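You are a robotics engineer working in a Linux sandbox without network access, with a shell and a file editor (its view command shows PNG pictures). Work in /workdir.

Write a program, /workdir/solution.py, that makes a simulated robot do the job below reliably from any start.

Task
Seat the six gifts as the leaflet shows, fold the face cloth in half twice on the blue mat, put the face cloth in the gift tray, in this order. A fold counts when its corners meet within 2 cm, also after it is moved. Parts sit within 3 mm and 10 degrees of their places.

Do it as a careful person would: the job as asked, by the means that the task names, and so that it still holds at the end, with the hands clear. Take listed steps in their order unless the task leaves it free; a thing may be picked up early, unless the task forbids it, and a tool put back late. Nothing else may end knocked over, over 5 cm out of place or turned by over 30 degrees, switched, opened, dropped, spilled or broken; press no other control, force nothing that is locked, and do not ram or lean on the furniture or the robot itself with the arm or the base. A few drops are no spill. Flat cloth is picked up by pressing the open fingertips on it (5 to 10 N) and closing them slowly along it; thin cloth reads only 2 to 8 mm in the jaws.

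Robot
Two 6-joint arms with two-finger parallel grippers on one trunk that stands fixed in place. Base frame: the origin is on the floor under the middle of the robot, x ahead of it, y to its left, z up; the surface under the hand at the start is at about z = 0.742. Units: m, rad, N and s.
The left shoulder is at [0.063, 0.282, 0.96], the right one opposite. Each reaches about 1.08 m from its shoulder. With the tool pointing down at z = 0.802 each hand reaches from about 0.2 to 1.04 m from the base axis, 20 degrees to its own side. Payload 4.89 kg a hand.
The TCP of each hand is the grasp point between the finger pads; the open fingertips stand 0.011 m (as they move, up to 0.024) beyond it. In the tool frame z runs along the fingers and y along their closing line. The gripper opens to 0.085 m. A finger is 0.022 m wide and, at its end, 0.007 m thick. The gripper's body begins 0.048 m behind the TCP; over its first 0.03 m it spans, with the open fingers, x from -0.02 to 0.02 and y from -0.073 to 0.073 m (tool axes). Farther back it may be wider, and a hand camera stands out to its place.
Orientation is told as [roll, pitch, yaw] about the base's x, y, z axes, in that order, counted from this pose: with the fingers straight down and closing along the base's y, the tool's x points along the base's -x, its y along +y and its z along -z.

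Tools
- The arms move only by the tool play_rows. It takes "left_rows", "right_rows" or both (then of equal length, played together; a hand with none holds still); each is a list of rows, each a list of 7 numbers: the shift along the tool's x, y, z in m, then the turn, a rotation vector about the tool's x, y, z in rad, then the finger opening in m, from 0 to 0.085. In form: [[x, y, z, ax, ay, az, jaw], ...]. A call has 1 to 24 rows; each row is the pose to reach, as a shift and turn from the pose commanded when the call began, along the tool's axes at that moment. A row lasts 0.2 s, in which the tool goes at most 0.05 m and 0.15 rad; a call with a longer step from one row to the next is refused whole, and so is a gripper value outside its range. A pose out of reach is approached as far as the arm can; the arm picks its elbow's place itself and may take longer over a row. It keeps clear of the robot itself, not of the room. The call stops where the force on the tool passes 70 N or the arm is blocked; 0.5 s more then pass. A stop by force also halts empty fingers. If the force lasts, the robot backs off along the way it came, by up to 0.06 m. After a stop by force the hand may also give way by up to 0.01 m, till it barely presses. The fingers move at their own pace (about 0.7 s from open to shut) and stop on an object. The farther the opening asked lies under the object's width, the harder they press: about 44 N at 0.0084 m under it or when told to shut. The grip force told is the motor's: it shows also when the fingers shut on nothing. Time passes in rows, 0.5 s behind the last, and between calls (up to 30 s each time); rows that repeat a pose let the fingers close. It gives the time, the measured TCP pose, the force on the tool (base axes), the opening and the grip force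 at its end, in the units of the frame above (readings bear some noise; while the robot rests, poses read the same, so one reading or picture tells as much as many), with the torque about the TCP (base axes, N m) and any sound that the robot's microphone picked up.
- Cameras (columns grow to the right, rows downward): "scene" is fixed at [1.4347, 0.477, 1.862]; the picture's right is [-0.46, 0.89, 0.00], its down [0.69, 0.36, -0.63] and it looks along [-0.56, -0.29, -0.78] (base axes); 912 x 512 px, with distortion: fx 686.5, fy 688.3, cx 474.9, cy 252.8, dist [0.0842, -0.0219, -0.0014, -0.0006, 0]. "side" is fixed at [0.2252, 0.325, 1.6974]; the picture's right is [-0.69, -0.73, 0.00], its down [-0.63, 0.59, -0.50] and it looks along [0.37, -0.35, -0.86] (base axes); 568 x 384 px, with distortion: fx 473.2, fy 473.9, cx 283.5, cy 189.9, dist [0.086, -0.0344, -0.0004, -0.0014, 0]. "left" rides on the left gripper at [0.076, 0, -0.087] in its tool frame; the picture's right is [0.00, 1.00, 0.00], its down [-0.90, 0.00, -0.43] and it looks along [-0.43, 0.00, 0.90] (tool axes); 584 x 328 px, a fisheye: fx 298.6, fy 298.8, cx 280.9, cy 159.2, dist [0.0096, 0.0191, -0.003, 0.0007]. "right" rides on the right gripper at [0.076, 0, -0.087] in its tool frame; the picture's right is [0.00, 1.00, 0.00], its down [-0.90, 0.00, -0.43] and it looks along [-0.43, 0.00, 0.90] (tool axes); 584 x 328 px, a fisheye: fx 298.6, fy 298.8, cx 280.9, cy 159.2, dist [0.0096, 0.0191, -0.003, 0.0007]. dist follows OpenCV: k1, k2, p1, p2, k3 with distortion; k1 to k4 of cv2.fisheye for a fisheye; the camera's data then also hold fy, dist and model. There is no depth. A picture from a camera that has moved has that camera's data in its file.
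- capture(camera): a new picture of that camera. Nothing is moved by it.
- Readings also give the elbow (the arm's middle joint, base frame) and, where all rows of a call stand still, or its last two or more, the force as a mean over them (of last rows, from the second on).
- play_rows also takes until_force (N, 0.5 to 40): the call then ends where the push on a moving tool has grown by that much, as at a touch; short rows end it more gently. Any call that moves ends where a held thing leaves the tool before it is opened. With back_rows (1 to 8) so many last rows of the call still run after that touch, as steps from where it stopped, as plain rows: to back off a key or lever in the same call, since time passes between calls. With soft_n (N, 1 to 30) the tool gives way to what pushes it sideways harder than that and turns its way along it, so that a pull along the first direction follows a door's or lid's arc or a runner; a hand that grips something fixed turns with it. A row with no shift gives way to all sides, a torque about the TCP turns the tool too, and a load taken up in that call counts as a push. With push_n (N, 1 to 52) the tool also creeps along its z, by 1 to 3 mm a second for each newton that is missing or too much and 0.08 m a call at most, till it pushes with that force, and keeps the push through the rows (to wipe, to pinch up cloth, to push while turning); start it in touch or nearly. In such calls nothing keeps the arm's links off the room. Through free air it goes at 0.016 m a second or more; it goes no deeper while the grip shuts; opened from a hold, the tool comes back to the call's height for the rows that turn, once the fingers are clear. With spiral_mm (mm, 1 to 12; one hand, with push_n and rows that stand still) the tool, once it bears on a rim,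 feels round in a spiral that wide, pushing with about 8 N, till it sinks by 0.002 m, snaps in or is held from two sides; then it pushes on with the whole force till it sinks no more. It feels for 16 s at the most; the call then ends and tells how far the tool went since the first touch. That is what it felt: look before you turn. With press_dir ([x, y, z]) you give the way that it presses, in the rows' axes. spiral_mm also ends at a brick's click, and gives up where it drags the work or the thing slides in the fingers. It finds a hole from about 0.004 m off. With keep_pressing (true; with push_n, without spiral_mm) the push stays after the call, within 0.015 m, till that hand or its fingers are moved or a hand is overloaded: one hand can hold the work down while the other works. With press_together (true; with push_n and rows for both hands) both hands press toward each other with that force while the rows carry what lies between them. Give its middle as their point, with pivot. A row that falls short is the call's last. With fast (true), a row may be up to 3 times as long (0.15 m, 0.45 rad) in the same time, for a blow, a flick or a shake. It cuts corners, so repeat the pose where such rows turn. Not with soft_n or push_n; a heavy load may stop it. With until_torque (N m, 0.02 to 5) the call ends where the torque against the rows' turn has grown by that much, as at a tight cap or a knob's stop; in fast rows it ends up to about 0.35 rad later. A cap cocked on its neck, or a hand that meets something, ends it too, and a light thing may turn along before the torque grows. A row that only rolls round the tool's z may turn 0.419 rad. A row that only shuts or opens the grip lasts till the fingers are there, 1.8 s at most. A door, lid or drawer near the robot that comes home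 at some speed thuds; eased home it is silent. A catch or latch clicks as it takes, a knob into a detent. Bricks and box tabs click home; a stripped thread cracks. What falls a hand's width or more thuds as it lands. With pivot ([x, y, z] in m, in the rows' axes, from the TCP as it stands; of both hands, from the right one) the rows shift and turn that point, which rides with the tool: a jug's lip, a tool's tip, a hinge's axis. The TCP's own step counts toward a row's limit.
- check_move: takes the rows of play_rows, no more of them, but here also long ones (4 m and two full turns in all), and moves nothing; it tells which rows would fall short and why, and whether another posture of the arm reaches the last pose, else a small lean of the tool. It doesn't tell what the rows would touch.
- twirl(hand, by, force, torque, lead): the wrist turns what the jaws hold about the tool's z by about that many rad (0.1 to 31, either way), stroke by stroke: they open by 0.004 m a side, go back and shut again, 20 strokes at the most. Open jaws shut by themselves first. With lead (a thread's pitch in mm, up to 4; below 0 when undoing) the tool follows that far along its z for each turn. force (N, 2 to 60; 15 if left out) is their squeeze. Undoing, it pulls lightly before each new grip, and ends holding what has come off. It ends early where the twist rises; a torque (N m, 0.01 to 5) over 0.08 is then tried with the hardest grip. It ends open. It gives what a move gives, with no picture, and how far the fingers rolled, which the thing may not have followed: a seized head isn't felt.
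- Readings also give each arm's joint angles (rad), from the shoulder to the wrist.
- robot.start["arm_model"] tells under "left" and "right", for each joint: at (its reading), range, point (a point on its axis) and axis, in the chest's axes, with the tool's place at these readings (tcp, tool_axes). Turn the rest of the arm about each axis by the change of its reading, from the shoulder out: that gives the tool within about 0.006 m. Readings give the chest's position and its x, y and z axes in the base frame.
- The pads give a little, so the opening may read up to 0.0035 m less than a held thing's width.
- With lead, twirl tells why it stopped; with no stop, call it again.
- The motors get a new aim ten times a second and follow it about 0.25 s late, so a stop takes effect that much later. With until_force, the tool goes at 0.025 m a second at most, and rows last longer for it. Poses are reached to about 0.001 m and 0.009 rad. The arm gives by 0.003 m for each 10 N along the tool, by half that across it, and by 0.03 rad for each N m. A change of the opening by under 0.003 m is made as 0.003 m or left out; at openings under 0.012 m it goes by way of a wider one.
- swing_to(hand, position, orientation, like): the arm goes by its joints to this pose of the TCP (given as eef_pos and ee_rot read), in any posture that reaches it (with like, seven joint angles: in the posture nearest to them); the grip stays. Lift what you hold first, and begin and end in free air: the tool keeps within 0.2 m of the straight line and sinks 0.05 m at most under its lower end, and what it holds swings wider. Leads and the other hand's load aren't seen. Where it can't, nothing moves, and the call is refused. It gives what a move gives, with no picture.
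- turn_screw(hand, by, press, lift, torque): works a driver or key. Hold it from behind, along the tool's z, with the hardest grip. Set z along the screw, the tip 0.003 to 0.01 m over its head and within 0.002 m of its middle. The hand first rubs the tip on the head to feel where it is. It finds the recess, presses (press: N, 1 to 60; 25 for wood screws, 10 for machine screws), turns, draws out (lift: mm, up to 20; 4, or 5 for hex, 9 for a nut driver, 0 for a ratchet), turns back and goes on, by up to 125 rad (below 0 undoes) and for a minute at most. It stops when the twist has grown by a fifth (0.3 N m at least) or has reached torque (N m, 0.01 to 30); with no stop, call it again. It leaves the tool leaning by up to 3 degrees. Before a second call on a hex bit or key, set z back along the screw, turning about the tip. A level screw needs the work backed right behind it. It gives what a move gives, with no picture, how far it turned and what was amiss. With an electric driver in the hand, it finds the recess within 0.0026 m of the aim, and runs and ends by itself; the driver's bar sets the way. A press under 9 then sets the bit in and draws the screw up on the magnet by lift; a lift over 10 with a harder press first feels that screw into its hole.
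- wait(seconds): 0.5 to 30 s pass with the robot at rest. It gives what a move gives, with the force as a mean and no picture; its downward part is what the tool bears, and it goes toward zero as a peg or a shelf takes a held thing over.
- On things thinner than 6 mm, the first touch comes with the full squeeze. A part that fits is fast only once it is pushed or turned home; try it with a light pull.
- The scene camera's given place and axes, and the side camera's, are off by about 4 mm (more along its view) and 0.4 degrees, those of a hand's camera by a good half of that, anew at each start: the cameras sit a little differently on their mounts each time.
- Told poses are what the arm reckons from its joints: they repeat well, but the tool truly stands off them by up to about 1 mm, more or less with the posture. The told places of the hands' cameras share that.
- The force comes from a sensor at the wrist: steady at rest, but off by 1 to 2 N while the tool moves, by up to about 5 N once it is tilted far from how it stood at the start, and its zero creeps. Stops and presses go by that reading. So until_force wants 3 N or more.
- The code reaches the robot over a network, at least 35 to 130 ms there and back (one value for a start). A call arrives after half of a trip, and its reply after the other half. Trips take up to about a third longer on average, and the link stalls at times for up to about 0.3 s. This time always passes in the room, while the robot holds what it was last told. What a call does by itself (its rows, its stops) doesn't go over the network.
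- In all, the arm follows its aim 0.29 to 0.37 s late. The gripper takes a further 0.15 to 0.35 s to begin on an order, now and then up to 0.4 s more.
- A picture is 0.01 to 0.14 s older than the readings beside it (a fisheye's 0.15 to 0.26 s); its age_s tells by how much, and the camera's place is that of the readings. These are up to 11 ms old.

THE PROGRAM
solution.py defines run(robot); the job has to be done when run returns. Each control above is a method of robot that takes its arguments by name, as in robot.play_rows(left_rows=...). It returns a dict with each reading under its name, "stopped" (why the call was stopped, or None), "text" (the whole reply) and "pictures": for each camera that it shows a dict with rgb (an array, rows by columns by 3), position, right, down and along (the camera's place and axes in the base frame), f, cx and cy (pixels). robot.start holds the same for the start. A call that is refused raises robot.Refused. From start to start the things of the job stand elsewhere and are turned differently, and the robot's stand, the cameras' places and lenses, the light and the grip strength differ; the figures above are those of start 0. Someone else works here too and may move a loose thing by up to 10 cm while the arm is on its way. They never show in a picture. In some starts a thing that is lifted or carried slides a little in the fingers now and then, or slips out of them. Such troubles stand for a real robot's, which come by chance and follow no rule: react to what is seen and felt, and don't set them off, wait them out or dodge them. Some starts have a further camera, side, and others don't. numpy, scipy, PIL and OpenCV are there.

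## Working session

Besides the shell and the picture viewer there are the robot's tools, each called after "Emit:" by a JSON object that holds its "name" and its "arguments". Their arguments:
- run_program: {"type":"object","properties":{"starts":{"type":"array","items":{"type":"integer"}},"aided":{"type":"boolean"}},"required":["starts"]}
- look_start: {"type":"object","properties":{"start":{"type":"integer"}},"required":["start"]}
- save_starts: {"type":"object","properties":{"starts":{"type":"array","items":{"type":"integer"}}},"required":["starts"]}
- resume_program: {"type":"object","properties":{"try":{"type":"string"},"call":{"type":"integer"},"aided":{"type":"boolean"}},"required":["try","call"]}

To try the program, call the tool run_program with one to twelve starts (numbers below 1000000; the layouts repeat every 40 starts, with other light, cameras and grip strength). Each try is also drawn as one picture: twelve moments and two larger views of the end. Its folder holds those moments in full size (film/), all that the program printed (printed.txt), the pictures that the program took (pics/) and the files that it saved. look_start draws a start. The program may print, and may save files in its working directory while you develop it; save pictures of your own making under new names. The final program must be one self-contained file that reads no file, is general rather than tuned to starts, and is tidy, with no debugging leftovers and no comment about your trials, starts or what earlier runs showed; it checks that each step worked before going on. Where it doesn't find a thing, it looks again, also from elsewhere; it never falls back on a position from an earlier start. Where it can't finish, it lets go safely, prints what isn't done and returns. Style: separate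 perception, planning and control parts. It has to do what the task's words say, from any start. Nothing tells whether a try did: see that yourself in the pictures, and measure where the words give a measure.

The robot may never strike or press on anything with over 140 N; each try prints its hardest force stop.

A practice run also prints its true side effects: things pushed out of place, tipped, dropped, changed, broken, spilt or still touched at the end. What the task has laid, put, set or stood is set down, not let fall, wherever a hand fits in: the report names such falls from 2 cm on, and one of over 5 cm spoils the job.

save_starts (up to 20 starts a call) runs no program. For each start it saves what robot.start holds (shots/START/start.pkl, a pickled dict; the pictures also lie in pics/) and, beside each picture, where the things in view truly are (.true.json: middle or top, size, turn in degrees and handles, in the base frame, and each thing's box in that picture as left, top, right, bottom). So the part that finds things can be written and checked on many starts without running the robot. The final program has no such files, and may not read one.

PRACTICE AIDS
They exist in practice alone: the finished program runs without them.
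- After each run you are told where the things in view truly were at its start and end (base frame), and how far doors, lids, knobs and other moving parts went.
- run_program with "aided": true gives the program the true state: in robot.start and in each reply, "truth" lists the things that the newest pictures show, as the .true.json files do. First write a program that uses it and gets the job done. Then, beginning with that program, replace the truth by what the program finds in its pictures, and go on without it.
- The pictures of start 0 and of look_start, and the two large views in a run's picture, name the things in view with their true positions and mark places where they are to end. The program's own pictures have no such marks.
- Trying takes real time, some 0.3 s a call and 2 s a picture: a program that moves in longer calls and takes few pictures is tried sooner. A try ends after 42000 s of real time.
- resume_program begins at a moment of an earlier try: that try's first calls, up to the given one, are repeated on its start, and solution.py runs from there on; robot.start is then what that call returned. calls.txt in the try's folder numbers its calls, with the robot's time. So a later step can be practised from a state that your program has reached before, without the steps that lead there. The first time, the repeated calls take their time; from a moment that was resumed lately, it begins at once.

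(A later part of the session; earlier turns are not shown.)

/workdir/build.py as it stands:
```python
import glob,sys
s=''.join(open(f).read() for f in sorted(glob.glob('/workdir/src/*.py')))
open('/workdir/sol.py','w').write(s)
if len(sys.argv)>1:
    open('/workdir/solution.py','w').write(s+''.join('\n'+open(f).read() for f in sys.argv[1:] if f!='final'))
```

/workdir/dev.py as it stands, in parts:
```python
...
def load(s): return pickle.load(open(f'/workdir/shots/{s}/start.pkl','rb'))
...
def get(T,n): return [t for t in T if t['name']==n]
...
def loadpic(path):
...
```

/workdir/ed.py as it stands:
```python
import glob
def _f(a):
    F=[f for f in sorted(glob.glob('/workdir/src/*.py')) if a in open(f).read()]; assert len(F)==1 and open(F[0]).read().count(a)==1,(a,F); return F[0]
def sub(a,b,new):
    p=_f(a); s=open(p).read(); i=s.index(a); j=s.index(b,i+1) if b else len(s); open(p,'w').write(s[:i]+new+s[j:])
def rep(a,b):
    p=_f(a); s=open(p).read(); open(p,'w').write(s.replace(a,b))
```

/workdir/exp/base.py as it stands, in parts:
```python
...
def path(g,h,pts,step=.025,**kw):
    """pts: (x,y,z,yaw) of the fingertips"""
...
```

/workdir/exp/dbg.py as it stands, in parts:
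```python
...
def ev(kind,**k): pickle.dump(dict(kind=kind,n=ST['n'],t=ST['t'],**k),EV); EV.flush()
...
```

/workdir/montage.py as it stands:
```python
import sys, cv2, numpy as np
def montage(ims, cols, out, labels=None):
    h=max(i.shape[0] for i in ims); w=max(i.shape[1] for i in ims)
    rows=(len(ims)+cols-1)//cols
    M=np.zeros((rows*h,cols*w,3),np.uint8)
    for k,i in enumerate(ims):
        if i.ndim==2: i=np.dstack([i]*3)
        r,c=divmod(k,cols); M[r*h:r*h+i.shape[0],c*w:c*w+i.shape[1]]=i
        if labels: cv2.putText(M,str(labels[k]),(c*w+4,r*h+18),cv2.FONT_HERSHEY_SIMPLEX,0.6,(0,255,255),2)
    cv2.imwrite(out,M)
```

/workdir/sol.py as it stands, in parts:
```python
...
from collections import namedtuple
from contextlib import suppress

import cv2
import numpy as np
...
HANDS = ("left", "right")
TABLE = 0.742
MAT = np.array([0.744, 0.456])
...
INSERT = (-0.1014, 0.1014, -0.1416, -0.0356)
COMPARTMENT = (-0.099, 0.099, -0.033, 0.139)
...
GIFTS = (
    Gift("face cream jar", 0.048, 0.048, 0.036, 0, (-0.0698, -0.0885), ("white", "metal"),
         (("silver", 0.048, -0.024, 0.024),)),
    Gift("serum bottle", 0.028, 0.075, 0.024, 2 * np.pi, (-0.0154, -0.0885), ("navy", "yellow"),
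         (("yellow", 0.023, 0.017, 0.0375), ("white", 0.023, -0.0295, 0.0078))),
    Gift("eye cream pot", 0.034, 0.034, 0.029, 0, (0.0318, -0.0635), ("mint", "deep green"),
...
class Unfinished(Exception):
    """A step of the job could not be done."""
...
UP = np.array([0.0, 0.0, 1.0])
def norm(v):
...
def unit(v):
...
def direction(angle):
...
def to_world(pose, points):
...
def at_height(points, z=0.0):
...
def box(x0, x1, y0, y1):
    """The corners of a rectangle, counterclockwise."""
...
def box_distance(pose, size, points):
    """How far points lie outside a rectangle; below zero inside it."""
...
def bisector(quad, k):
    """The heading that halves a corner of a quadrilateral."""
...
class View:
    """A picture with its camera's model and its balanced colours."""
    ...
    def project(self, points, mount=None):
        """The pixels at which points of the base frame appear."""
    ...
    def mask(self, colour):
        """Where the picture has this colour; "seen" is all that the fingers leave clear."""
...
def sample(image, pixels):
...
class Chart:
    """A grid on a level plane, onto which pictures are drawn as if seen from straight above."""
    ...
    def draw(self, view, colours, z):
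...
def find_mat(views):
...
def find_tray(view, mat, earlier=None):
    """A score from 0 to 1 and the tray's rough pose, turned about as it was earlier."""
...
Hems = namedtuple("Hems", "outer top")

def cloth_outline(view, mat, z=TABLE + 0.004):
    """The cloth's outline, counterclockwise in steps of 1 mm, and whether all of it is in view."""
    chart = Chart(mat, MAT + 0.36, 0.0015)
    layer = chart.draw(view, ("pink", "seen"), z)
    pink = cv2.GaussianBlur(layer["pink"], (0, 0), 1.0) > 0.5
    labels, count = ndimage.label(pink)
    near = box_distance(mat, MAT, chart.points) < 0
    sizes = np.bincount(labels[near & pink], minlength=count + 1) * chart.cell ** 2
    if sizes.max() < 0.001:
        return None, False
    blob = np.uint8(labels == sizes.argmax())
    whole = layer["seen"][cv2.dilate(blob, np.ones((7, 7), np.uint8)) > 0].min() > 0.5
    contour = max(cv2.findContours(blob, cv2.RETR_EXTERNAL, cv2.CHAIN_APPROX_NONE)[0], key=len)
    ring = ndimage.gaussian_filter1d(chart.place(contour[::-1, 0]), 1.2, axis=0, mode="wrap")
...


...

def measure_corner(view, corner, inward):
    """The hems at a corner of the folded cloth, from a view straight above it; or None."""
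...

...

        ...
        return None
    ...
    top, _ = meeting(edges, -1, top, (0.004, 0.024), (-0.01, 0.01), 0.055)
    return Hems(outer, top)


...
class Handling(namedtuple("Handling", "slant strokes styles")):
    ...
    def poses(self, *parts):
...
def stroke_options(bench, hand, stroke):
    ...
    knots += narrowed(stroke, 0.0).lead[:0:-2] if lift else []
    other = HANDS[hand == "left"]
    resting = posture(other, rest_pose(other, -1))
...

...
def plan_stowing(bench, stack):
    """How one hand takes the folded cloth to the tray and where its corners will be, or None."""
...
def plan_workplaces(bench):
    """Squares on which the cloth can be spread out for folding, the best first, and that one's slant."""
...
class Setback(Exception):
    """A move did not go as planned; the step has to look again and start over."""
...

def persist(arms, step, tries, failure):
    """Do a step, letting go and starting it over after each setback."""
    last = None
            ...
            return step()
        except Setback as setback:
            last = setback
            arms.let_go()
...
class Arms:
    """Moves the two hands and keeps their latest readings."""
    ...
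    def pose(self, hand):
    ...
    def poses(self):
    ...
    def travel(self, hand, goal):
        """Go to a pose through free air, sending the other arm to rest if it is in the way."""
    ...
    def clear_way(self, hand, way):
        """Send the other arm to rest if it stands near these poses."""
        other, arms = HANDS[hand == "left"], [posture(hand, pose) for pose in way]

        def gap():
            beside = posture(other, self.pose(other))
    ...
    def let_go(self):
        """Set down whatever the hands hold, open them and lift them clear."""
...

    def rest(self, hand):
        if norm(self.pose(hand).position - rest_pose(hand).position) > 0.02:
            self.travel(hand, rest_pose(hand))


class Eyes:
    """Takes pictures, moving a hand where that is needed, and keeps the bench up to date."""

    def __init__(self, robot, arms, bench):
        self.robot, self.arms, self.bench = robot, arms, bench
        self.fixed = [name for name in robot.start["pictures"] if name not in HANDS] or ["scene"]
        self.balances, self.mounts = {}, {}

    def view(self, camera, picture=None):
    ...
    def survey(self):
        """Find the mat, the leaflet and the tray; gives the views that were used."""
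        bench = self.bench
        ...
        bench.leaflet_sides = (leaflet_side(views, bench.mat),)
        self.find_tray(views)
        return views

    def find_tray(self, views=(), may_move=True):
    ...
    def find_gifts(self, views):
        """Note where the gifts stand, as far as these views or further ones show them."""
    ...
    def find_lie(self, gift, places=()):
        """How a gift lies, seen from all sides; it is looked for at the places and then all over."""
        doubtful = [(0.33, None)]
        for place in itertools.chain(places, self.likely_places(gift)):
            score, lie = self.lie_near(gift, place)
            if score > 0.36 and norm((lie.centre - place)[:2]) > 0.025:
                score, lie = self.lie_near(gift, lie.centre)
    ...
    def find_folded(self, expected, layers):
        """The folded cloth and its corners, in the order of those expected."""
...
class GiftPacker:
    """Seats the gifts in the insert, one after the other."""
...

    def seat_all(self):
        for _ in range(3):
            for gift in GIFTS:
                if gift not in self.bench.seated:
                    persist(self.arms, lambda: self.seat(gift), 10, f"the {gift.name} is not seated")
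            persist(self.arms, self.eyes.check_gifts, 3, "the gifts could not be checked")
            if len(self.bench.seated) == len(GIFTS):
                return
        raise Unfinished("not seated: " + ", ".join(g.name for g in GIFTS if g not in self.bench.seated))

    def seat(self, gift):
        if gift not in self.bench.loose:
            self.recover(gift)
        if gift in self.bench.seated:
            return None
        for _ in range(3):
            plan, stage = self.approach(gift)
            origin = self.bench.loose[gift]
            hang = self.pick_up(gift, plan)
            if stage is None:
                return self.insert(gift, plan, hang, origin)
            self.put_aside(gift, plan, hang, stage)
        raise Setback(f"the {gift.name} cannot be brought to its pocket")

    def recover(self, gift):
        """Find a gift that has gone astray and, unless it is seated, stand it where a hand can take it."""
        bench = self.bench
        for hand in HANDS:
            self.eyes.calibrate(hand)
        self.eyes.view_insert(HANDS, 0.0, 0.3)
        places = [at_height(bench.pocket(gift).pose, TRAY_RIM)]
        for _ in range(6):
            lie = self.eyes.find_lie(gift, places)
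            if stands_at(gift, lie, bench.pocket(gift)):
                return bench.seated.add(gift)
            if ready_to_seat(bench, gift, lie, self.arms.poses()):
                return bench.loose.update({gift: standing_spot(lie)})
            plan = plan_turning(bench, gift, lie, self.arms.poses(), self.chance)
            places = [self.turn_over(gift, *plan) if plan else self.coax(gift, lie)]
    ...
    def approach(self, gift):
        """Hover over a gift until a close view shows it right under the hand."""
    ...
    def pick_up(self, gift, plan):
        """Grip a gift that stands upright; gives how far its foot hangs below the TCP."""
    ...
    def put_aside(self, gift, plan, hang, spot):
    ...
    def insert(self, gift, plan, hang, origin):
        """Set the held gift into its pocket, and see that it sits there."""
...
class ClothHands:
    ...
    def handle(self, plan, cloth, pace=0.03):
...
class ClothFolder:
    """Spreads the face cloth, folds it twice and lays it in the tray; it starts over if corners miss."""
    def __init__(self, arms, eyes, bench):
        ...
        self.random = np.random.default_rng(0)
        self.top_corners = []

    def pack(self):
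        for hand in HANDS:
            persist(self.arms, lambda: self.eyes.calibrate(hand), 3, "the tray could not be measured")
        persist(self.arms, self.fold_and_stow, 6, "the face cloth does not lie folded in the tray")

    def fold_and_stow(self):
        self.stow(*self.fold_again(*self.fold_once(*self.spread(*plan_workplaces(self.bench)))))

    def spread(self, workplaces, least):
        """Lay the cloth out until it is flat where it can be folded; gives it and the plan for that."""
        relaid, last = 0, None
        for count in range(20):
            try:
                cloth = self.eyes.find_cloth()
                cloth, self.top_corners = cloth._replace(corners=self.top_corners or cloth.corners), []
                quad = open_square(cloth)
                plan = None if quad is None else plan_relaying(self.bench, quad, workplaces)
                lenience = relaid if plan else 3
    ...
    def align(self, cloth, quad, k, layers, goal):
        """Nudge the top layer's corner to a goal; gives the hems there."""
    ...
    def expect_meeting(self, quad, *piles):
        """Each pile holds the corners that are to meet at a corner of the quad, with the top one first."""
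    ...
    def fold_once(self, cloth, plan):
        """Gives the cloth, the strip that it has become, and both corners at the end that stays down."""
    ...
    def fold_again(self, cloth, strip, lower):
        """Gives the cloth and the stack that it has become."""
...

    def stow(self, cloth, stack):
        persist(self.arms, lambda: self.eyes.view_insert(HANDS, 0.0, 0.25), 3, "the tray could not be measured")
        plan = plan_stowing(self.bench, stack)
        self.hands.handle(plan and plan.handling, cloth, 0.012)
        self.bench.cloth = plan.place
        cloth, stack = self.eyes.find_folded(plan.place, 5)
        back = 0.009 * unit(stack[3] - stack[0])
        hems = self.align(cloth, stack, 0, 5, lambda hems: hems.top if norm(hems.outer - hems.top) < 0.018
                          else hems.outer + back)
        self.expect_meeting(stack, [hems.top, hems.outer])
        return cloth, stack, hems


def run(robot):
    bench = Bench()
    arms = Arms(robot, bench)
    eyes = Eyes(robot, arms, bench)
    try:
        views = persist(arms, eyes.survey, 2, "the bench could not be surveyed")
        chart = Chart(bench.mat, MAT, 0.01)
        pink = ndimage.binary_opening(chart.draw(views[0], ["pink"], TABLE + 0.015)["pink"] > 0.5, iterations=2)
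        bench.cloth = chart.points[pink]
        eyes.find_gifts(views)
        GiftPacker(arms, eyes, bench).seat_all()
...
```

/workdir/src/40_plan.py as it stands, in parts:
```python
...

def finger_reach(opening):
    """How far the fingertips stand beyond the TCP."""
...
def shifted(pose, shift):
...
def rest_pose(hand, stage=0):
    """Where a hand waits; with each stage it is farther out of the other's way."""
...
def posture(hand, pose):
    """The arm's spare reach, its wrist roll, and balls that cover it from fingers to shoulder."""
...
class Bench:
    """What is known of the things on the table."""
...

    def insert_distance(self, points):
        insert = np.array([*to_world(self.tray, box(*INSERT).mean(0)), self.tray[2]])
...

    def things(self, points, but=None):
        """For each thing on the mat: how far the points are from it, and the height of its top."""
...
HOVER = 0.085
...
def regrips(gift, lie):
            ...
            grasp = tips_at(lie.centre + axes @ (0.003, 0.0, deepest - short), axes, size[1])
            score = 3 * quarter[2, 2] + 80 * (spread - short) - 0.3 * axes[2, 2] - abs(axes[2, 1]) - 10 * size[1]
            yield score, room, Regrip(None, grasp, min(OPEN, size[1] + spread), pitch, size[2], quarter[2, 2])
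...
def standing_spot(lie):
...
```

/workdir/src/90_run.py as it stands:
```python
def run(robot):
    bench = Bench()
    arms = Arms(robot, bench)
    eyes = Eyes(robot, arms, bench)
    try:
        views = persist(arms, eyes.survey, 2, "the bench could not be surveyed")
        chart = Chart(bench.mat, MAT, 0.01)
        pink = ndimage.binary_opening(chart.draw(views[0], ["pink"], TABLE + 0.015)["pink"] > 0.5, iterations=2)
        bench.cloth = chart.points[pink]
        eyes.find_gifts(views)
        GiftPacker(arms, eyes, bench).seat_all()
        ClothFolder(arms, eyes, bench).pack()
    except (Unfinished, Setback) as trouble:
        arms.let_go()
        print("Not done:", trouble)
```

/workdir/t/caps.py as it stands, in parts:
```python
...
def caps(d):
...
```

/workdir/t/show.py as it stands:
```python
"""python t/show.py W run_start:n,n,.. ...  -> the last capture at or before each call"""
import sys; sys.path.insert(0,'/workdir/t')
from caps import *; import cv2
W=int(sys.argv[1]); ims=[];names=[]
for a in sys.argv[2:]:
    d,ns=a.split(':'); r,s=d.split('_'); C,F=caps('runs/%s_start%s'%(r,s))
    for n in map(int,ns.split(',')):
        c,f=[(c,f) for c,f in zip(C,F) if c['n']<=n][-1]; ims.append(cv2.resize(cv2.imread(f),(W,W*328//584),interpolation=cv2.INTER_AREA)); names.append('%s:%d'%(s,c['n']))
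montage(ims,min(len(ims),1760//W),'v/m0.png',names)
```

```bash
cd /workdir && cat cl.py; python cl.py 054 | cut -c1-220 | head -150
```

```text
"""compact cloth log: python cl.py RUN"""
import sys,glob,re
for d in sorted(glob.glob('runs/%s*'%sys.argv[1])):
    o=''; on=len(sys.argv)>2
    for l in open(d+'/log.txt'):
        if not l.startswith('['): continue
        n=l[1:].split()[0]; t=re.sub(r'\s+',' ',l[l.index(']')+1:]).strip().replace('[ ','[')
        on=on or t.startswith('cloth')
        if not on: continue
        if t.startswith('cloth area'): o+=' '+t.split()[2][1:] if t.split()[2][0]=='0' else ' 1.'
        elif t.startswith(('pinch','grope','scoop')) and '!!' not in t: o+=t[0]*t.count('tilt')
        elif t.startswith('uneven'): o+='u%.0f'%float(t.split()[1])
        elif t.startswith('ORDER'): o+='\n  [%s] sl %s'%(n,t.split('slant ')[1])
        elif t.startswith('F1'): o+=' F1'+'ms'[int(t.split()[2])]+t[t.index('['):t.index(']')+1]
        elif t.startswith('nudge'): o+=' n'+('X' if 'inf' in t else '')
        elif t.startswith(('F2','END')): o+='\n    [%s] '%n+t[:t.index('top err')]+'S'+t.split()[-1]+(t[t.index(' top err'):t.index('SPREAD')] if max(abs(int(x)) for x in re.findall(r'-?\d+',t[t.index('top err'):t.index('SPREAD')]))>5 else '')
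        elif '!!' in t: o+=' <%s %s>'%(n,'slip' if 'left the tool' in t else t.split('!!')[1].strip()[:48])
        elif t.startswith('DONE'): o+='\n  '+t[:16]+t[-7:]+'\n  '
        elif t.startswith(('SOUND','real','FINAL')): o+=' '+t[:150]
    print(d[-3:]+':',o)
325:  .25p .48p .47p .42p .32p .51g .48pp .50pg .47g .45pg <267 stopped in row 11 (left hand): the arm was block> <268 a move was refused: row 1 steps farther than a r> .30p .44p .63pg .89gg 1.u6
  [340] sl 0.15 0.15ss .52 F1m[24 1] n F1m[17 2] F1s[10 -3]s .27
    [386] F2 u [0 10 11 -3] v [0 -4 -6 -4] z [3 11 17 29] S13.9s .24 <401 a fold went wrong> .25p .30p .33p .34p <452 slip> .26p .45pg <484 slip> .37pg .41g .43g .50g <545 time> real 3327
332:  .24p .53pp 1.u7
  [150] sl 0.15 0.0ss .53 F1m[21 15] n F1m[15 7] F1s[13 5]s .27
    [197] F2 u [0 11 9 -1] v [0 5 5 1] z [3 8 16 25] S12.4 n
    [207] F2 u [0 7 5 -7] v [0 9 10 10] z [3 6 15 23] S14.1 <207 its corners lie 23 mm apart> .28p .29p .38pg .31p .48pp .40pg .73gg 1.u7
  [322] sl 0.15 0.0ss .54 F1m[17 -5] n F1m[13 0] F1s[9 -10] n F1s[12 -5]s .27
    [380] F2 u [0 11 7 0] v [0 -4 -2 -2] z [3 8 14 22] S11.7s .23
    [397] END u [0 5 2 0] v [0 2 5 1] z [7 13 19 26] S5.8
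  DONE 0.23 0.784  min 35
   .25p .28p .39p .39pp .49pp .37pp .28p .53pp .95 <520 a hand fell short left (row 1: the arm would mee> .96 <532 a hand fell short left (row 2: the arm would mee> .95u29ss 1.u6
  [555] sl 0.45 0.0ss .52 F1m[17 0] n F1m[8 1] n F1m[7 2] F1s[7 4]s .27
    [612] F2 u [0 7 8 -7] v [0 5 4 5] z [3 9 15 24] S15.5s .26
    [630] END u [0 14 10 -4] v [0 2 7 7] z [7 11 16 24] S19.4 n
    [641] END u [0 13 10 -6] v [0 1 7 10] z [7 13 17 25] S21.2 n <658 a corner of the face cloth could not be measured> <660 time> real 3816
341:  .24p .52pp .69pp .93u27ss 1.u6
  [173] sl 0.15 0.15ss .55 F1m[17 19] n F1m[12 8] F1s[12 1]s .28
    [222] F2 u [0 11 10 -4] v [0 2 2 -4] z [5 11 17 25] S15.8s .25
    [239] END u [0 11 13 -2] v [0 0 -2 -3] z [7 11 16 27] S15.0
  DONE 0.25 0.779  min 18
   .27p .61pg .95u22 <281 the fingers did not get the face cloth [(0.0491,> .94g .51pp .95gg .79gg .84gg .81gg .86gg 1.u6
  [409] sl 1.35 0.15ss .53 F1m[7 -4] F1s[1 -5] n F1s[11 -4]s .27
    [455] F2 u [0 9 -3 -8] v [0 -4 2 3] z [3 5 14 25] S18.4 n
    [466] F2 u [0 10 2 -2] v [0 -4 -3 -3] z [3 5 14 26] S12.0s .25
    [482] END u [0 12 16 13] v [0 -4 -3 -2] z [10 10 23 29] S16.1
  DONE 0.24 0.786  min 44
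   real 2643
342:  .24p .45p .55p .66p .54pp .52pg .77gg .90gg 1.u14ss 1.u4
  [254] sl 0.6 0.6ss .54 F1m[18 7] F1s[10 0]s .26
    [290] F2 u [0 10 6 -4] v [0 0 2 -3] z [3 9 16 23] S14.1s .24
    [308] END u [0 1 -5 -11] v [0 6 12 10] z [7 21 35 41] S15.0 top err [-19 1] outer err [-11 -12]  n
    [319] END u [0 5 0 -9] v [0 1 9 8] z [7 13 18 24] S15.7
  DONE 0.25 0.781  min 29
   .27p .30p .42p .41pp .51pg .61g .42g .39pp .57pg .96u28g .50pp .50pg .47p <521 time> real 3406
345:  .24p .53pp .42p .45pg .49pg .49g .59pp .99u16ss 1.u5
  [296] sl 0.75 0.3ss .53 F1m[17 8] n F1m[10 1] F1s[8 2] <331 no hand reaches the face cloth> .53pp .68pg .97u16ss 1.u6
  [388] sl 0.75 0.3ss .52 F1m[11 -1] n F1m[10 0] F1s[3 6] n F1s[12 -1]s .27
    [445] F2 u [0 11 1 -27] v [0 -1 -1 -9] z [4 9 19 22] S38.8 top err [30 9] outer err [0 1] s .27
    [462] END u [0 1 -4 -46] v [0 7 8 22] z [7 12 25 26] S51.0 top err [42 -12] outer err [9 16]  n
    [472] END u [0 1 -6 -49] v [0 7 7 19] z [7 13 24 25] S52.2 top err [2 1] outer err [-14 11]  n
    [482] END u [0 3 -3 -45] v [0 8 9 28] z [7 13 24 29] S53.3 top err [47 -18] outer err [8 4]  n
    [492] END u [0 3 -3 -44] v [0 8 9 28] z [7 13 24 29] S52.3 top err [46 -19] outer err [9 4]  <492 its corners lie 25 mm apart> .29p .39p .45p .49p .57pp .57p .51pp .37pp .40p .41g <633 time> real 3306
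351:  .26p .50pp .62pp 1.u6
  [166] sl 0.0 0.0ss .54 F1m[8 -2] F1s[10 -4]s .28
    [206] F2 u [0 10 17 2] v [0 -6 1 3] z [3 6 11 28] S17.0 n
    [216] F2 u [0 8 11 -5] v [0 -8 -5 -5] z [3 7 12 27] S16.1s .25
    [234] END u [0 8 11 -2] v [0 -1 2 0] z [7 10 16 30] S13.2
  DONE 0.25 0.781  min 17
   .27p .22p <263 slip> .25p .46pp .53pp .55pp .69pp .92gg .88gg 1.u9ss 1.u6
  [404] sl 0.0 0.0ss .54 F1m[11 2] F1s[13 -2]s .28
    [442] F2 u [0 13 14 1] v [0 -3 -4 -4] z [4 9 14 22] S14.8s .25
    [460] END u [0 8 6 -4] v [0 5 8 9] z [8 14 20 31] S13.0
  DONE 0.25 0.779  min 43
   real 2596
```

```bash
cd /workdir && python t/show.py 584 054_345:445,462,472 054_332:197,207,630 054_342:308,319 054_351:216
```

```text
(no output)
```

View /workdir/v/m0.png

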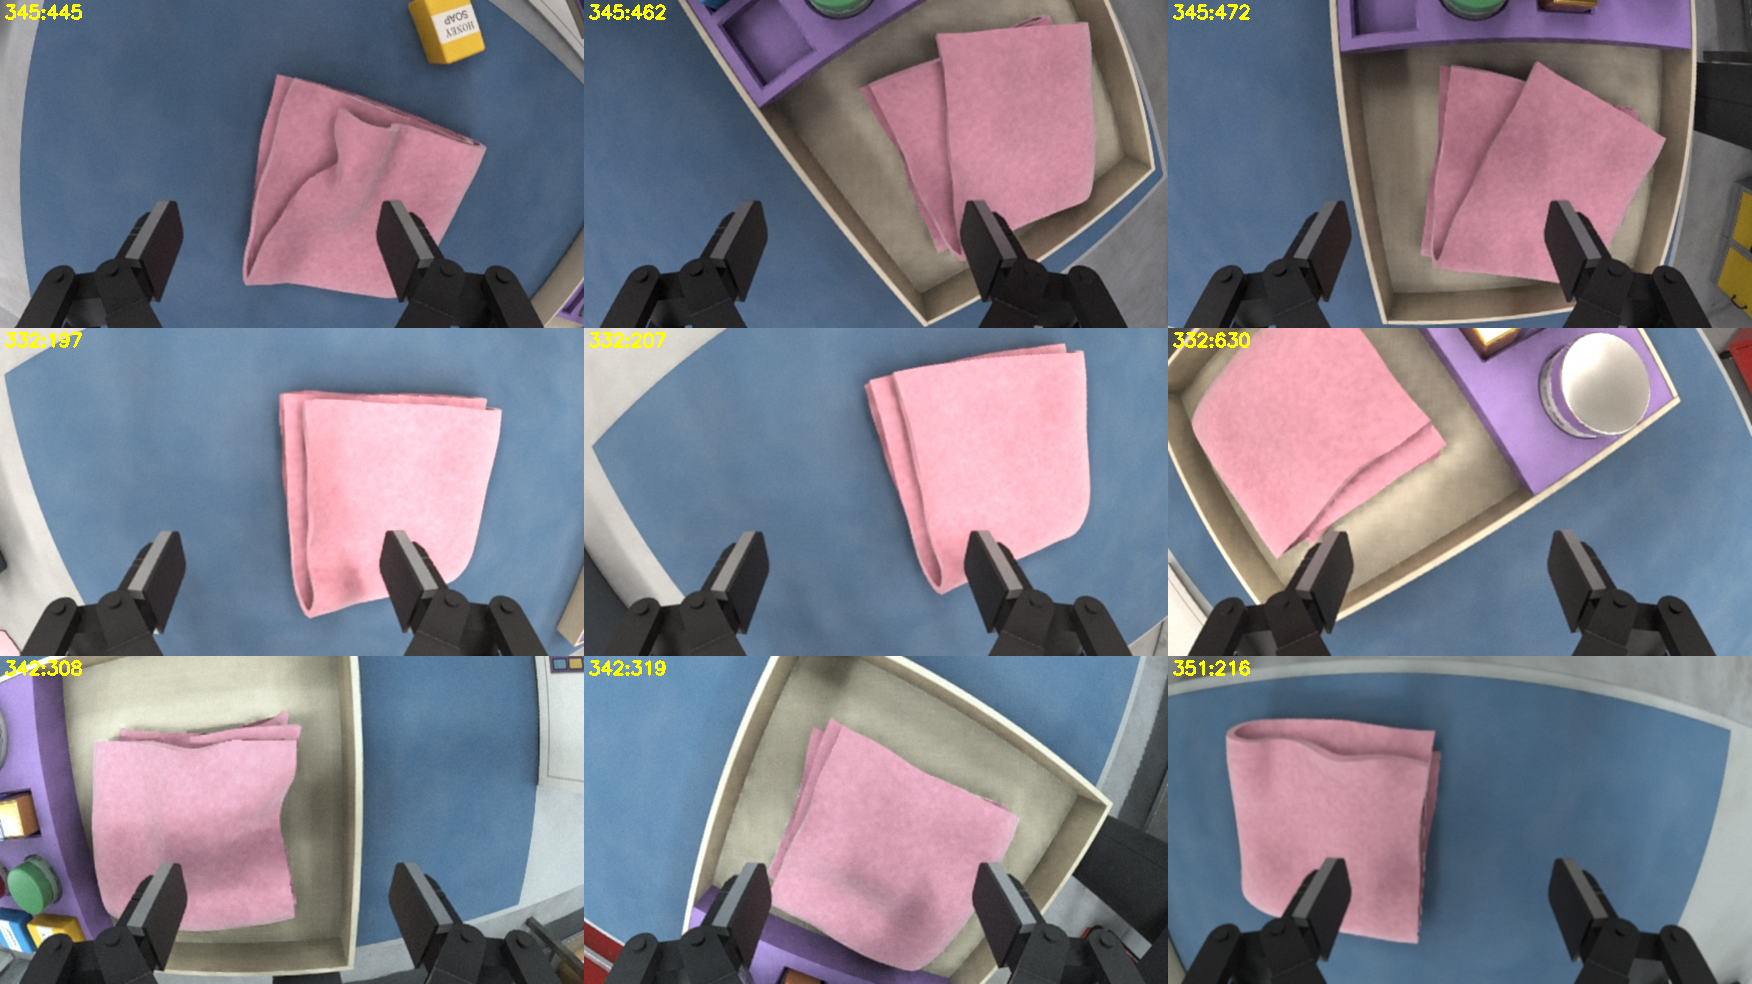

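```bash
cd /workdir && cat > t/hemall.py <<'EOF'
import sys; sys.path.insert(0,'/workdir/t')
from caps import *; from sol import *; import sol
np.set_printoptions(precision=3,suppress=True,linewidth=200)
def events(runs=('046','051','054')):
    for r in runs:
        for d in sorted(glob.glob('runs/%s_*'%r)):
            if not os.path.exists(d+'/ev.pkl'): continue
            C,F=caps(d); f=open(d+'/ev.pkl','rb')
            while True:
                try: e=pickle.load(f)
                except EOFError: break
                if e['kind']!='hems' or e['l']<2 or e['K'] is None: continue
                c,p=[(c,p) for c,p in zip(C,F) if c['n']<=e['n']][-1]
                e['name']='%s:%d'%(d[5:8]+'_'+d[14:],e['n']); e['view']=View(loadpic(p),None,c['mount'],c['width'])
                P=e['K'][:,:2]; e['true_top']=P[2-e['k']] if e['l']==2 else P[3]
                e['S']=norm(P[2-e['k']]-P[3-3*e['k']]) if e['l']==2 else norm(P[:,None]-P).max()
                e['corner']=at_height(e['quad'][e['k']],TABLE+.005*e['l']); e['inward']=bisector(e['quad'],e['k'])
                yield e
EOF
cat > t/hem3.py <<'EOF'
import sys; sys.path.insert(0,'/workdir/t')
from hemall import *
def rough(view,top,inward,z):
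    chart=Chart((*(top+0.04*2**.5*direction(inward)),inward-np.pi/4),(0.064,0.064),0.0007)
    px=view.project(at_height(chart.points,z))
    shade=sample(view.shade(),px); ok=cv2.erode(sample(view.mask('pink'),px),np.ones((9,9)))>.5
    g=ndimage.gaussian_gradient_magnitude(shade,1.3)/0.7*ok
    return g,shade,ok
rows=[];ims=[];names=[]
for e in events():
    h=measure_corner(e['view'],e['corner'],e['inward'])
    if h is None: continue
    g,sh,ok=rough(e['view'],h.top,e['inward'],e['corner'][2])
    rows.append((np.sort(g.ravel())[-100],e['name'],e['l'],norm(h.top-e['true_top'])*1000,e['S']*1000,np.median(g[ok]),ok.mean(),sh))
rows.sort(key=lambda r:-r[0]); print(len(rows))
for i,r in enumerate(rows):
    if i<30 or r[3]>7: print('%.3f %s l%d err %.0f S %.0f med %.4f ok %.2f'%r[:7])
for r in rows[:30]:
    ims.append(cv2.cvtColor(cv2.resize(np.uint8(np.clip(160+300*(r[7]-np.median(r[7])),0,255)),(176,176)),cv2.COLOR_GRAY2BGR)); names.append(r[1][4:])
montage(ims,10,'v/m0.png',names)
EOF
python build.py && python t/hem3.py
```

```text
212
0.158 054_345:445 l4 err 31 S 39 med 0.0126 ok 0.94
0.117 054_345:462 l5 err 44 S 51 med 0.0093 ok 1.00
0.114 046_213:512 l5 err 2 S 28 med 0.0078 ok 1.00
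0.108 054_345:482 l5 err 51 S 53 med 0.0111 ok 0.87
0.101 054_345:492 l5 err 49 S 52 med 0.0109 ok 0.88
0.088 046_231:240 l5 err 4 S 28 med 0.0091 ok 1.00
0.066 046_227:264 l4 err 10 S 10 med 0.0093 ok 1.00
0.049 046_227:284 l5 err 0 S 14 med 0.0090 ok 0.90
0.049 046_231:319 l2 err 2 S 16 med 0.0080 ok 1.00
0.042 051_259:221 l4 err 6 S 24 med 0.0092 ok 0.71
0.038 046_227:441 l5 err 1 S 11 med 0.0091 ok 0.92
0.038 054_342:308 l5 err 19 S 15 med 0.0128 ok 0.89
0.035 046_231:331 l2 err 4 S 9 med 0.0081 ok 0.98
0.034 046_231:371 l5 err 1 S 18 med 0.0116 ok 1.00
0.031 046_200:478 l5 err 1 S 31 med 0.0096 ok 0.84
0.031 051_222:525 l2 err 0 S 16 med 0.0089 ok 0.90
0.028 051_244:566 l2 err 1 S 8 med 0.0106 ok 0.95
0.028 051_259:272 l5 err 2 S 13 med 0.0087 ok 0.96
0.028 054_351:234 l5 err 2 S 13 med 0.0079 ok 0.92
0.027 046_231:321 l2 err 1 S 21 med 0.0081 ok 0.99
0.027 051_259:196 l2 err 3 S 14 med 0.0079 ok 0.90
0.027 051_222:540 l4 err 1 S 16 med 0.0090 ok 0.99
0.027 051_255:209 l2 err 2 S 17 med 0.0099 ok 0.98
0.026 051_259:248 l5 err 1 S 12 med 0.0102 ok 1.00
0.026 051_202:201 l4 err 1 S 12 med 0.0077 ok 0.94
0.026 054_345:472 l5 err 2 S 52 med 0.0087 ok 0.87
0.026 051_241:341 l2 err 2 S 10 med 0.0086 ok 0.99
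0.026 046_200:422 l2 err 0 S 6 med 0.0091 ok 1.00
0.026 054_332:577 l2 err 1 S 17 med 0.0084 ok 0.89
0.026 051_222:527 l2 err 2 S 8 med 0.0088 ok 1.00
0.019 046_205:351 l2 err 9 S 12 med 0.0067 ok 1.00
0.000 051_202:230 l5 err 40 S 16 med nan ok 0.00
numpy/_core/fromnumeric.py:3860: RuntimeWarning: Mean of empty slice.
  return _methods._mean(a, axis=axis, dtype=dtype,
numpy/_core/_methods.py:144: RuntimeWarning: invalid value encountered in divide
  ret = ret.dtype.type(ret / rcount)
```

View /workdir/v/m0.png

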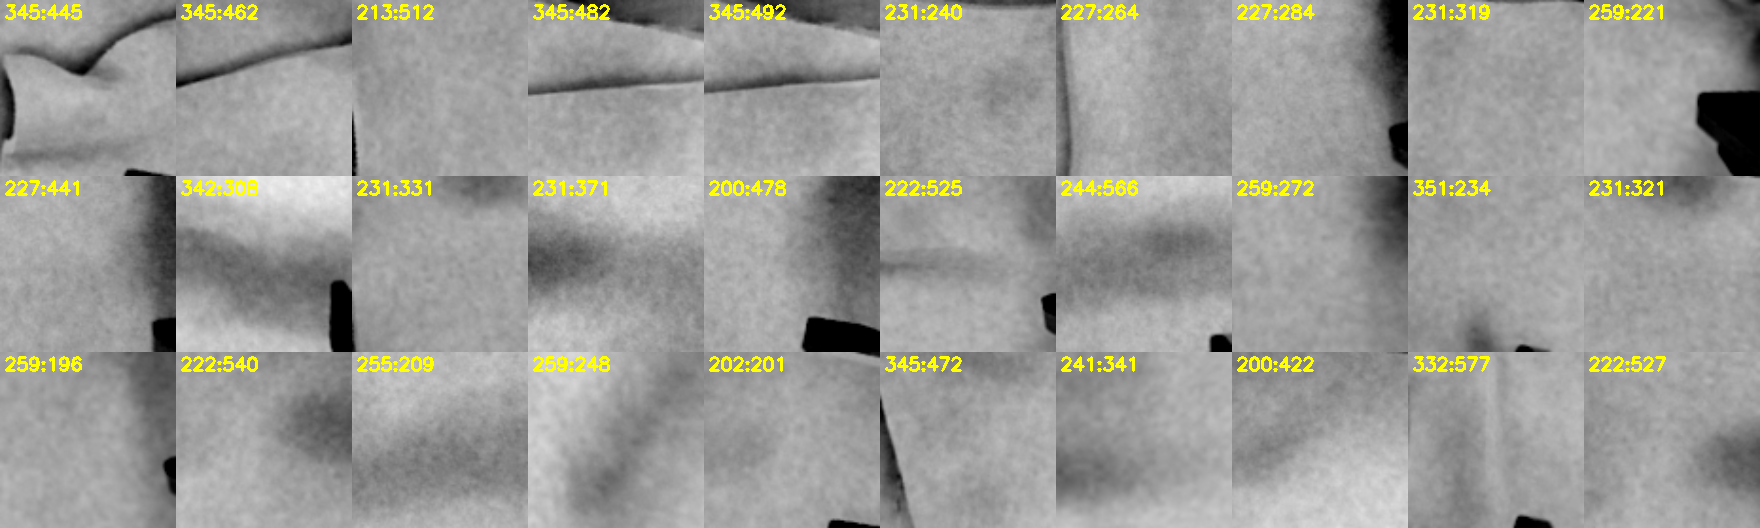

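```bash
cd /workdir && grep -n -E "^\[(25[0-9]|26[0-9]|27[0-5]) " runs/054_start325/log.txt | cut -c1-260; sed -n '262,270p' runs/054_start325/calls.txt | cut -c1-200; cat t/moved.py; python t/moved.py 054 | cut -c1-400; ls runs/054_start325 | head -8
```

```text
63:[256 t619] tray lost
64:[256 t619] cloth area 0.45 true 0.44 sides [248 211 162  64] diag [ 98 282] cand 3:30/0.2 0:1/0.7 2:0/0.9 3:52/0.5 1:5/0.7 3:3/0.3
65:[259 t633]    aim [('l', 1, 18), ('r', 0, 34)]
66:[262 t641]    pinch [('r', 4.3, 24, 'tilt 0.45')]
67:[265 t649]    grope [('l', 5.9, 18, 'tilt 0.00')]
68:[267 t657] STOP stopped in row 11 (left hand): the arm was blocked (arm near the other arm); the commanded pose is now the measured one
69:[267 t657] play !! stopped in row 11 (left hand): the arm was blocked (arm near the other
70:[268 t658] play !! a move was refused: row 1 steps farther than a row can; nothing moved
262 641.3 s play_rows
263 642.8 s play_rows
264 645.1 s play_rows
265 649.2 s play_rows
266 654.5 s play_rows
267 657.1 s play_rows
268 658.0 s play_rows
269 659.6 s play_rows
270 665.1 s play_rows
import sys; sys.path.insert(0,'/workdir/t')
from caps import *
for d in sorted(glob.glob('/workdir/runs/%s*'%sys.argv[1])):
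    C,F=caps(d); last={}; o=[]
    for c in C:
        for t in c['truth'] or []:
            if t['name'] in ('gift tray','gift leaflet') and 'centre' in t:
                p=np.array([*np.array(t['centre'][:2])*1000,t['yaw']]); l=last.get(t['name'])
                if l is not None:
                    e=p-l[0]; e[2]=(e[2]+180)%360-180
                    if abs(e).max()>2.1: o.append('%s %d-%d %s'%(t['name'][5:9],l[1],c['n'],e.round().astype(int).tolist()))
                last[t['name']]=p,c['n']
    print(d[-3:],' | '.join(o))
325 
332 tray 86-93 [0, 5, -1]
341 tray 444-453 [-9, 1, -3]
342 tray 57-64 [-2, 4, -2] | tray 87-94 [2, 5, -1]
345 tray 160-167 [0, -11, -2]
351 tray 241-253 [-23, -3, 7]
calls.txt
caps.pkl
ev.pkl
film
film.png
log.txt
pics
printed.txt
```

```bash
cd /workdir && cp -r src src_old6 && cat > t/cp.py <<'EOF'
import sys; sys.path.insert(0,'/workdir')
from dev import *; from sol import *
for s in list(range(40))+list(range(1000,1040)):
    try: st=load(s)
    except Exception as e: continue
    V={k:View(p,None,None,st.get(k+'_width')) for k,p in st['pictures'].items()}
    mat=find_mat(list(V.values())); chart=Chart(mat,MAT,0.01)
    P={k:ndimage.binary_opening(chart.draw(v,['pink'],TABLE+.015)['pink']>.5,iterations=2) for k,v in V.items()}
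    print(s,{k[:2]:int(p.sum()) for k,p in P.items()},int(np.any(list(P.values()),0).sum()),end=' | ' if s%2==0 else '\n')
EOF
python t/cp.py | sed "s/'//g"
```

```text
0 {sc: 146, ri: 99, le: 42, si: 155} 203 | 1 {sc: 157, ri: 0, le: 91, si: 174} 192
2 {sc: 132, ri: 160, le: 0, si: 133} 180 | 3 {sc: 134, ri: 86, le: 41, si: 148} 169
4 {sc: 131, ri: 63, le: 0, si: 138} 159 | 5 {sc: 162, ri: 166, le: 69, si: 158} 214
6 {sc: 153, ri: 71, le: 13, si: 171} 180 | 7 {sc: 183, ri: 41, le: 18, si: 145} 194
8 {sc: 157, ri: 71, le: 43, si: 160} 199 | 9 {sc: 146, ri: 0, le: 0, si: 155} 176
10 {sc: 164, ri: 106, le: 24, si: 145} 169 | 11 {sc: 143, ri: 153, le: 123, si: 149} 181
12 {sc: 142, ri: 0, le: 155, si: 139} 181 | 13 {sc: 155, ri: 148, le: 166, si: 65} 218
14 {sc: 150, ri: 0, le: 87, si: 153} 172 | 15 {sc: 143, ri: 0, le: 90, si: 173} 189
16 {sc: 144, ri: 116, le: 167, si: 170} 205 | 17 {sc: 143, ri: 49, le: 81, si: 153} 180
18 {sc: 136, ri: 118, le: 80, si: 133} 187 | 19 {sc: 146, ri: 0, le: 108, si: 152} 183
20 {sc: 160, ri: 155, le: 106, si: 158} 217 | 21 {sc: 142, ri: 129, le: 56, si: 145} 176
22 {sc: 137, ri: 13, le: 0, si: 150} 153 | 23 {sc: 156, ri: 57, le: 44, si: 195} 213
24 {sc: 165, ri: 40, le: 0, si: 180} 206 | 25 {sc: 131, ri: 40, le: 0, si: 144} 167
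26 {sc: 138, ri: 47, le: 13, si: 146} 159 | 27 {sc: 134, ri: 13, le: 86, si: 149} 168
28 {sc: 137, ri: 0, le: 105, si: 140} 164 | 29 {sc: 149, ri: 49, le: 13, si: 156} 177
30 {sc: 151, ri: 54, le: 63, si: 171} 195 | 31 {sc: 152, ri: 170, le: 56, si: 153} 192
32 {sc: 146, ri: 178, le: 168, si: 150} 233 | 33 {sc: 195, ri: 0, le: 48, si: 200} 247
34 {sc: 163, ri: 148, le: 18, si: 165} 200 | 35 {sc: 192, ri: 75, le: 125, si: 172} 219
36 {sc: 168, ri: 0, le: 85, si: 162} 198 | 37 {sc: 168, ri: 26, le: 154, si: 152} 239
38 {sc: 173, ri: 56, le: 0, si: 191} 209 | 39 {sc: 153, ri: 0, le: 116, si: 163} 218
1000 {sc: 137, ri: 145, le: 0, si: 139} 180 | 1001 {sc: 150, ri: 132, le: 49, si: 171} 202
1002 {sc: 147, ri: 153, le: 68, si: 131} 199 | 1003 {sc: 146, ri: 35, le: 41, si: 177} 197
1004 {sc: 144, ri: 128, le: 0, si: 150} 187 | 1005 {sc: 164, ri: 146, le: 52, si: 159} 202
1006 {sc: 158, ri: 18, le: 0, si: 163} 178 | 1007 {sc: 144, ri: 167, le: 21, si: 157} 212
1008 {sc: 166, ri: 120, le: 18, si: 166} 201 | 1009 {sc: 149, ri: 0, le: 128, si: 167} 188
1010 {sc: 153, ri: 130, le: 27, si: 169} 179 | 1011 {sc: 135, ri: 95, le: 125, si: 138} 179
1012 {sc: 157, ri: 0, le: 155, si: 118} 210 | 1013 {sc: 181, ri: 175, le: 118, si: 124} 224
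1014 {sc: 158, ri: 132, le: 98, si: 168} 219 | 1015 {sc: 149, ri: 28, le: 98, si: 145} 190
1016 {sc: 152, ri: 151, le: 181, si: 101} 222 | 1017 {sc: 145, ri: 90, le: 24, si: 149} 175
1018 {sc: 139, ri: 0, le: 180, si: 136} 214 | 1019 {sc: 148, ri: 0, le: 0, si: 162} 168
1020 {sc: 159, ri: 0, le: 105, si: 161} 196 | 1021 {sc: 141, ri: 28, le: 0, si: 143} 151
1022 {sc: 134, ri: 68, le: 0, si: 150} 151 | 1023 {sc: 153, ri: 55, le: 176, si: 160} 206
1024 {sc: 161, ri: 181, le: 0, si: 172} 212 | 1025 {sc: 133, ri: 94, le: 0, si: 136} 149
1026 {sc: 148, ri: 0, le: 52, si: 196} 228 | 1027 {sc: 139, ri: 136, le: 161, si: 162} 216
1028 {sc: 137, ri: 0, le: 77, si: 136} 162 | 1029 {sc: 154, ri: 173, le: 34, si: 154} 216
1030 {sc: 180, ri: 82, le: 100, si: 190} 260 | 1031 {sc: 165, ri: 29, le: 163, si: 177} 218
1032 {sc: 164, ri: 184, le: 137, si: 177} 252 | 1033 {sc: 164, ri: 60, le: 143, si: 167} 205
1034 {sc: 141, ri: 141, le: 124, si: 155} 187 | 1035 {sc: 116, ri: 204, le: 120, si: 169} 227
1036 {sc: 185, ri: 70, le: 0, si: 180} 213 | 1037 {sc: 151, ri: 144, le: 94, si: 158} 213
1038 {sc: 183, ri: 168, le: 0, si: 198} 216 | 1039 {sc: 151, ri: 171, le: 38, si: 150} 195
```

```bash
cd /workdir && cat > /tmp/e1.py <<'EOF'
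import sys; sys.path.insert(0,'/workdir')
from ed import *
rep('''def cloth_outline(view, mat,''','''def cloth_cover(view, mat):
    """The points of the mat, a centimetre apart, that the cloth covers."""
    chart = Chart(mat, MAT, 0.01)
    pink = chart.draw(view, ["pink"], TABLE + 0.015)["pink"]
    return chart.points[ndimage.binary_opening(pink > 0.5, iterations=2)]


def cloth_outline(view, mat,''')
rep('''def measure_corner(view, corner, inward):''','''def lies_on_top(view, corner, inward):
    """Whether no further hem crosses the cloth inside a corner."""
    chart = Chart((*corner[:2] + 0.064 * direction(inward), inward - np.pi / 4), (0.062, 0.062), 0.0007)
    pixels = view.project(at_height(chart.points, corner[2]))
    on_cloth = cv2.erode(sample(view.mask("pink"), pixels), np.ones((9, 9))) > 0.5
    sharp = ndimage.gaussian_gradient_magnitude(sample(view.shade(), pixels), 1.3) > 0.045
    return np.sum(sharp & on_cloth) < 100


def measure_corner(view, corner, inward):''')
rep('''    return Hems(outer, top)
''','''    return Hems(outer, top) if lies_on_top(view, at_height(top, corner[2]), inward) else None
''')
rep("doubtful = [(0.33, None)]","doubtful = [(0.45, None)]")
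rep("if score > 0.36 and norm","if score > 0.4 and norm")
rep("- 0.3 * axes[2, 2] - abs(axes[2, 1])","- 1.5 * axes[2, 2] - abs(axes[2, 1])")
sub('''        """Send the other arm to rest if it stands near these poses."""''','''        def gap():''','''        """Send the other arm to rest if it stands near these poses or the way up from the last."""
        other = other_hand(hand)
        arms = [posture(hand, pose) for pose in (*way, shifted(way[-1], UP * HOVER))]

''')
rep('''def finger_reach(opening):''','''def other_hand(hand):
    return HANDS[hand == HANDS[0]]


def finger_reach(opening):''')
import glob
for f in glob.glob('/workdir/src/*.py'):
    s=open(f).read(); open(f,'w').write(s.replace('HANDS[hand == "left"]','other_hand(hand)'))
rep('''        """Find the mat, the leaflet and the tray; gives the views that were used."""''','''        """Find the mat, the leaflet, the tray, the cloth and the gifts."""''')
rep('''        self.find_tray(views)
        return views
''','''        bench.cloth = max((cloth_cover(view, bench.mat) for view in views), key=len)
        self.find_tray(views)
        self.find_gifts(views)
''')
sub('''    def seat_all(self):''','''    def recover(self, gift):''','''    def seat_all(self):
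        for _ in range(3):
            for gift in self.unseated():
                with suppress(Unfinished):
                    persist(self.arms, partial(self.seat, gift), 8, f"the {gift.name} is not seated")
            if self.all_seated():
                return
        raise Unfinished("not every gift could be seated")

    def unseated(self):
        return [gift for gift in GIFTS if gift not in self.bench.seated]

    def all_seated(self):
        persist(self.arms, self.eyes.check_gifts, 3, "the gifts could not be checked")
        return not self.unseated()

    def seat(self, gift):
        if gift not in self.bench.loose:
            self.recover(gift)
        if gift in self.bench.seated:
            return
        for _ in range(3):
            plan, stage = self.approach(gift)
            origin = self.bench.loose[gift]
            hang = self.pick_up(gift, plan)
            if stage is None:
                self.insert(gift, plan, hang, origin)
                return
            self.put_aside(gift, plan, hang, stage)
        raise Setback(f"the {gift.name} cannot be brought to its pocket")

''')
rep('''                return bench.seated.add(gift)
''','''                bench.seated.add(gift)
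                return
''')
rep('''                return bench.loose.update({gift: standing_spot(lie)})
''','''                bench.loose[gift] = standing_spot(lie)
                return
''')
rep("from contextlib import suppress\n","from contextlib import suppress\nfrom functools import partial\n")
rep('''def persist(arms, step, tries, failure):
    """Do a step, letting go and starting it over after each setback."""''','''def persist(arms, step, tries, failure):
    """Do a step; after a setback, or a picture that makes no sense, let go and start it over."""''')
rep("except Setback as setback:\n            last = setback","except (Setback, ValueError, IndexError, cv2.error) as setback:\n            last = setback")
sub('''        self.top_corners = []

    def pack(self):''','''    def spread(self, workplaces, least):''','''        self.top_corners = []
        self.stowed = None

    def pack(self):
        for hand in HANDS:
            persist(self.arms, partial(self.eyes.calibrate, hand), 3, "the tray could not be measured")
        persist(self.arms, self.fold_and_stow, 10, "the face cloth could not be packed")

    def fold_and_stow(self):
        """Do what is left to do, and see that the cloth lies folded in the tray."""
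        place, self.stowed = self.stowed, None
        if place is None:
            cloth, plan = self.spread(*plan_workplaces(self.bench))
            cloth, strip, lower = self.fold_once(cloth, plan)
            cloth, stack = self.fold_again(cloth, strip, lower)
            place = self.stow(cloth, stack)
        self.stowed = self.check_stowed(place)

''')
sub('''    def stow(self, cloth, stack):''',None,'''    def stow(self, cloth, stack):
        """Gives where the corners of the stack should then be."""
        persist(self.arms, partial(self.eyes.view_insert, HANDS, 0.0, 0.25), 3, "the tray could not be measured")
        plan = plan_stowing(self.bench, stack)
        self.hands.handle(plan and plan.handling, cloth, 0.012)
        self.bench.cloth = plan.place
        return plan.place

    def check_stowed(self, place):
        """Gives the corners of the stack, once it is seen inside the compartment with its folds kept."""
        cloth, stack = self.eyes.find_folded(place, 5)
        if self.bench.part_distance(COMPARTMENT, cloth.outline).max() > 0.006:
            raise Setback("it does not lie inside its compartment")
        back = 0.009 * unit(stack[3] - stack[0])

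        def goal(hems):
            return hems.top if norm(hems.outer - hems.top) < 0.018 else hems.outer + back

        self.expect_meeting(stack, self.align(cloth, stack, 0, 5, goal)[::-1])
        return stack


''')
sub('''    def insert_distance(self, points):''','''    def things(self''','''    def part_distance(self, part, points):
        """How far points lie outside the tray's insert or its compartment."""
        middle = np.array([*to_world(self.tray, box(*part).mean(0)), self.tray[2]])
        return box_distance(middle, np.ptp(box(*part), axis=0), points)

''')
for f in glob.glob('/workdir/src/*.py'):
    s=open(f).read(); open(f,'w').write(s.replace('insert_distance(','part_distance(INSERT, '))
open('/workdir/src/90_run.py','w').write('''def run(robot):
    bench = Bench()
    arms = Arms(robot, bench)
    eyes = Eyes(robot, arms, bench)
    packer, folder = GiftPacker(arms, eyes, bench), ClothFolder(arms, eyes, bench)
    try:
        persist(arms, eyes.survey, 3, "the bench could not be surveyed")
        packer.seat_all()
        folder.pack()
        if not packer.all_seated():
            packer.seat_all()
            folder.pack()
        print("Done: the six gifts are seated, and the face cloth lies folded twice in the tray.")
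    except Unfinished as trouble:
        print(f"Stopped: {trouble}.")
        for gift in packer.unseated():
            print(f"Not done: the {gift.name} is not seated.")
        if folder.stowed is None:
            print("Not done: the face cloth does not lie folded twice in the tray.")
    finally:
        arms.withdraw()
''')
sub('''    def rest(self, hand):''','''class Eyes:''','''    def rest(self, hand):
        if norm(self.pose(hand).position - rest_pose(hand).position) > 0.02:
            self.travel(hand, rest_pose(hand))

    def withdraw(self):
        """Let go and, if it is known what stands in the way, send both hands to rest."""
        self.let_go()
        for hand in HANDS if self.bench.mat is not None else ():
            with suppress(Setback):
                self.rest(hand)


''')
EOF
python /tmp/e1.py && python build.py && python -c "import sol" && grep -rn "insert_distance" t exp | head; cat exp/c2.py; awk 'length>120{print FILENAME":"FNR": "length}' src/*.py
```

```text
T0=time.time(); MINUTES=55
_fs=ClothFolder.fold_and_stow
def fs(s):
    _fs(s); log('DONE',TR['face cloth'][0]['lies_open'],TR['face cloth'][0]['top_z'],'in tray',mm(to_local(s.bench.tray,TR['face cloth'][0]['corners'])-box(*COMPARTMENT).mean(0)).tolist(),'min',round((time.time()-T0)/60))
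    if time.time()-T0<(MINUTES-20)*60:
        st=np.array(s.bench.cloth); K=KK()[3,:2]; s.top_corners=[Corner(K,heading(st.mean(0)-K),np.pi/4,1.,True)]; raise Setback('again')
ClothFolder.fold_and_stow=fs
_fc=Eyes.find_cloth
def fc2(s,*a):
    if not a and time.time()-T0>MINUTES*60: raise Unfinished('time')
    return _fc(s,*a)
Eyes.find_cloth=fc2
_sa=GiftPacker.seat_all
def sa(s):
    try: _sa(s)
    except Unfinished as e:
        log('GIFTS FAILED',e)
        for g in GIFTS:
            with suppress(Unfinished): g in s.bench.seated or persist(s.arms,lambda:s.seat(g),1,'')
        s.bench.seated=set(GIFTS)
GiftPacker.seat_all=sa
src/22_see_lie.py:86: 132
src/40_plan.py:261: 121
src/45_plan_cloth.py:317: 149
```

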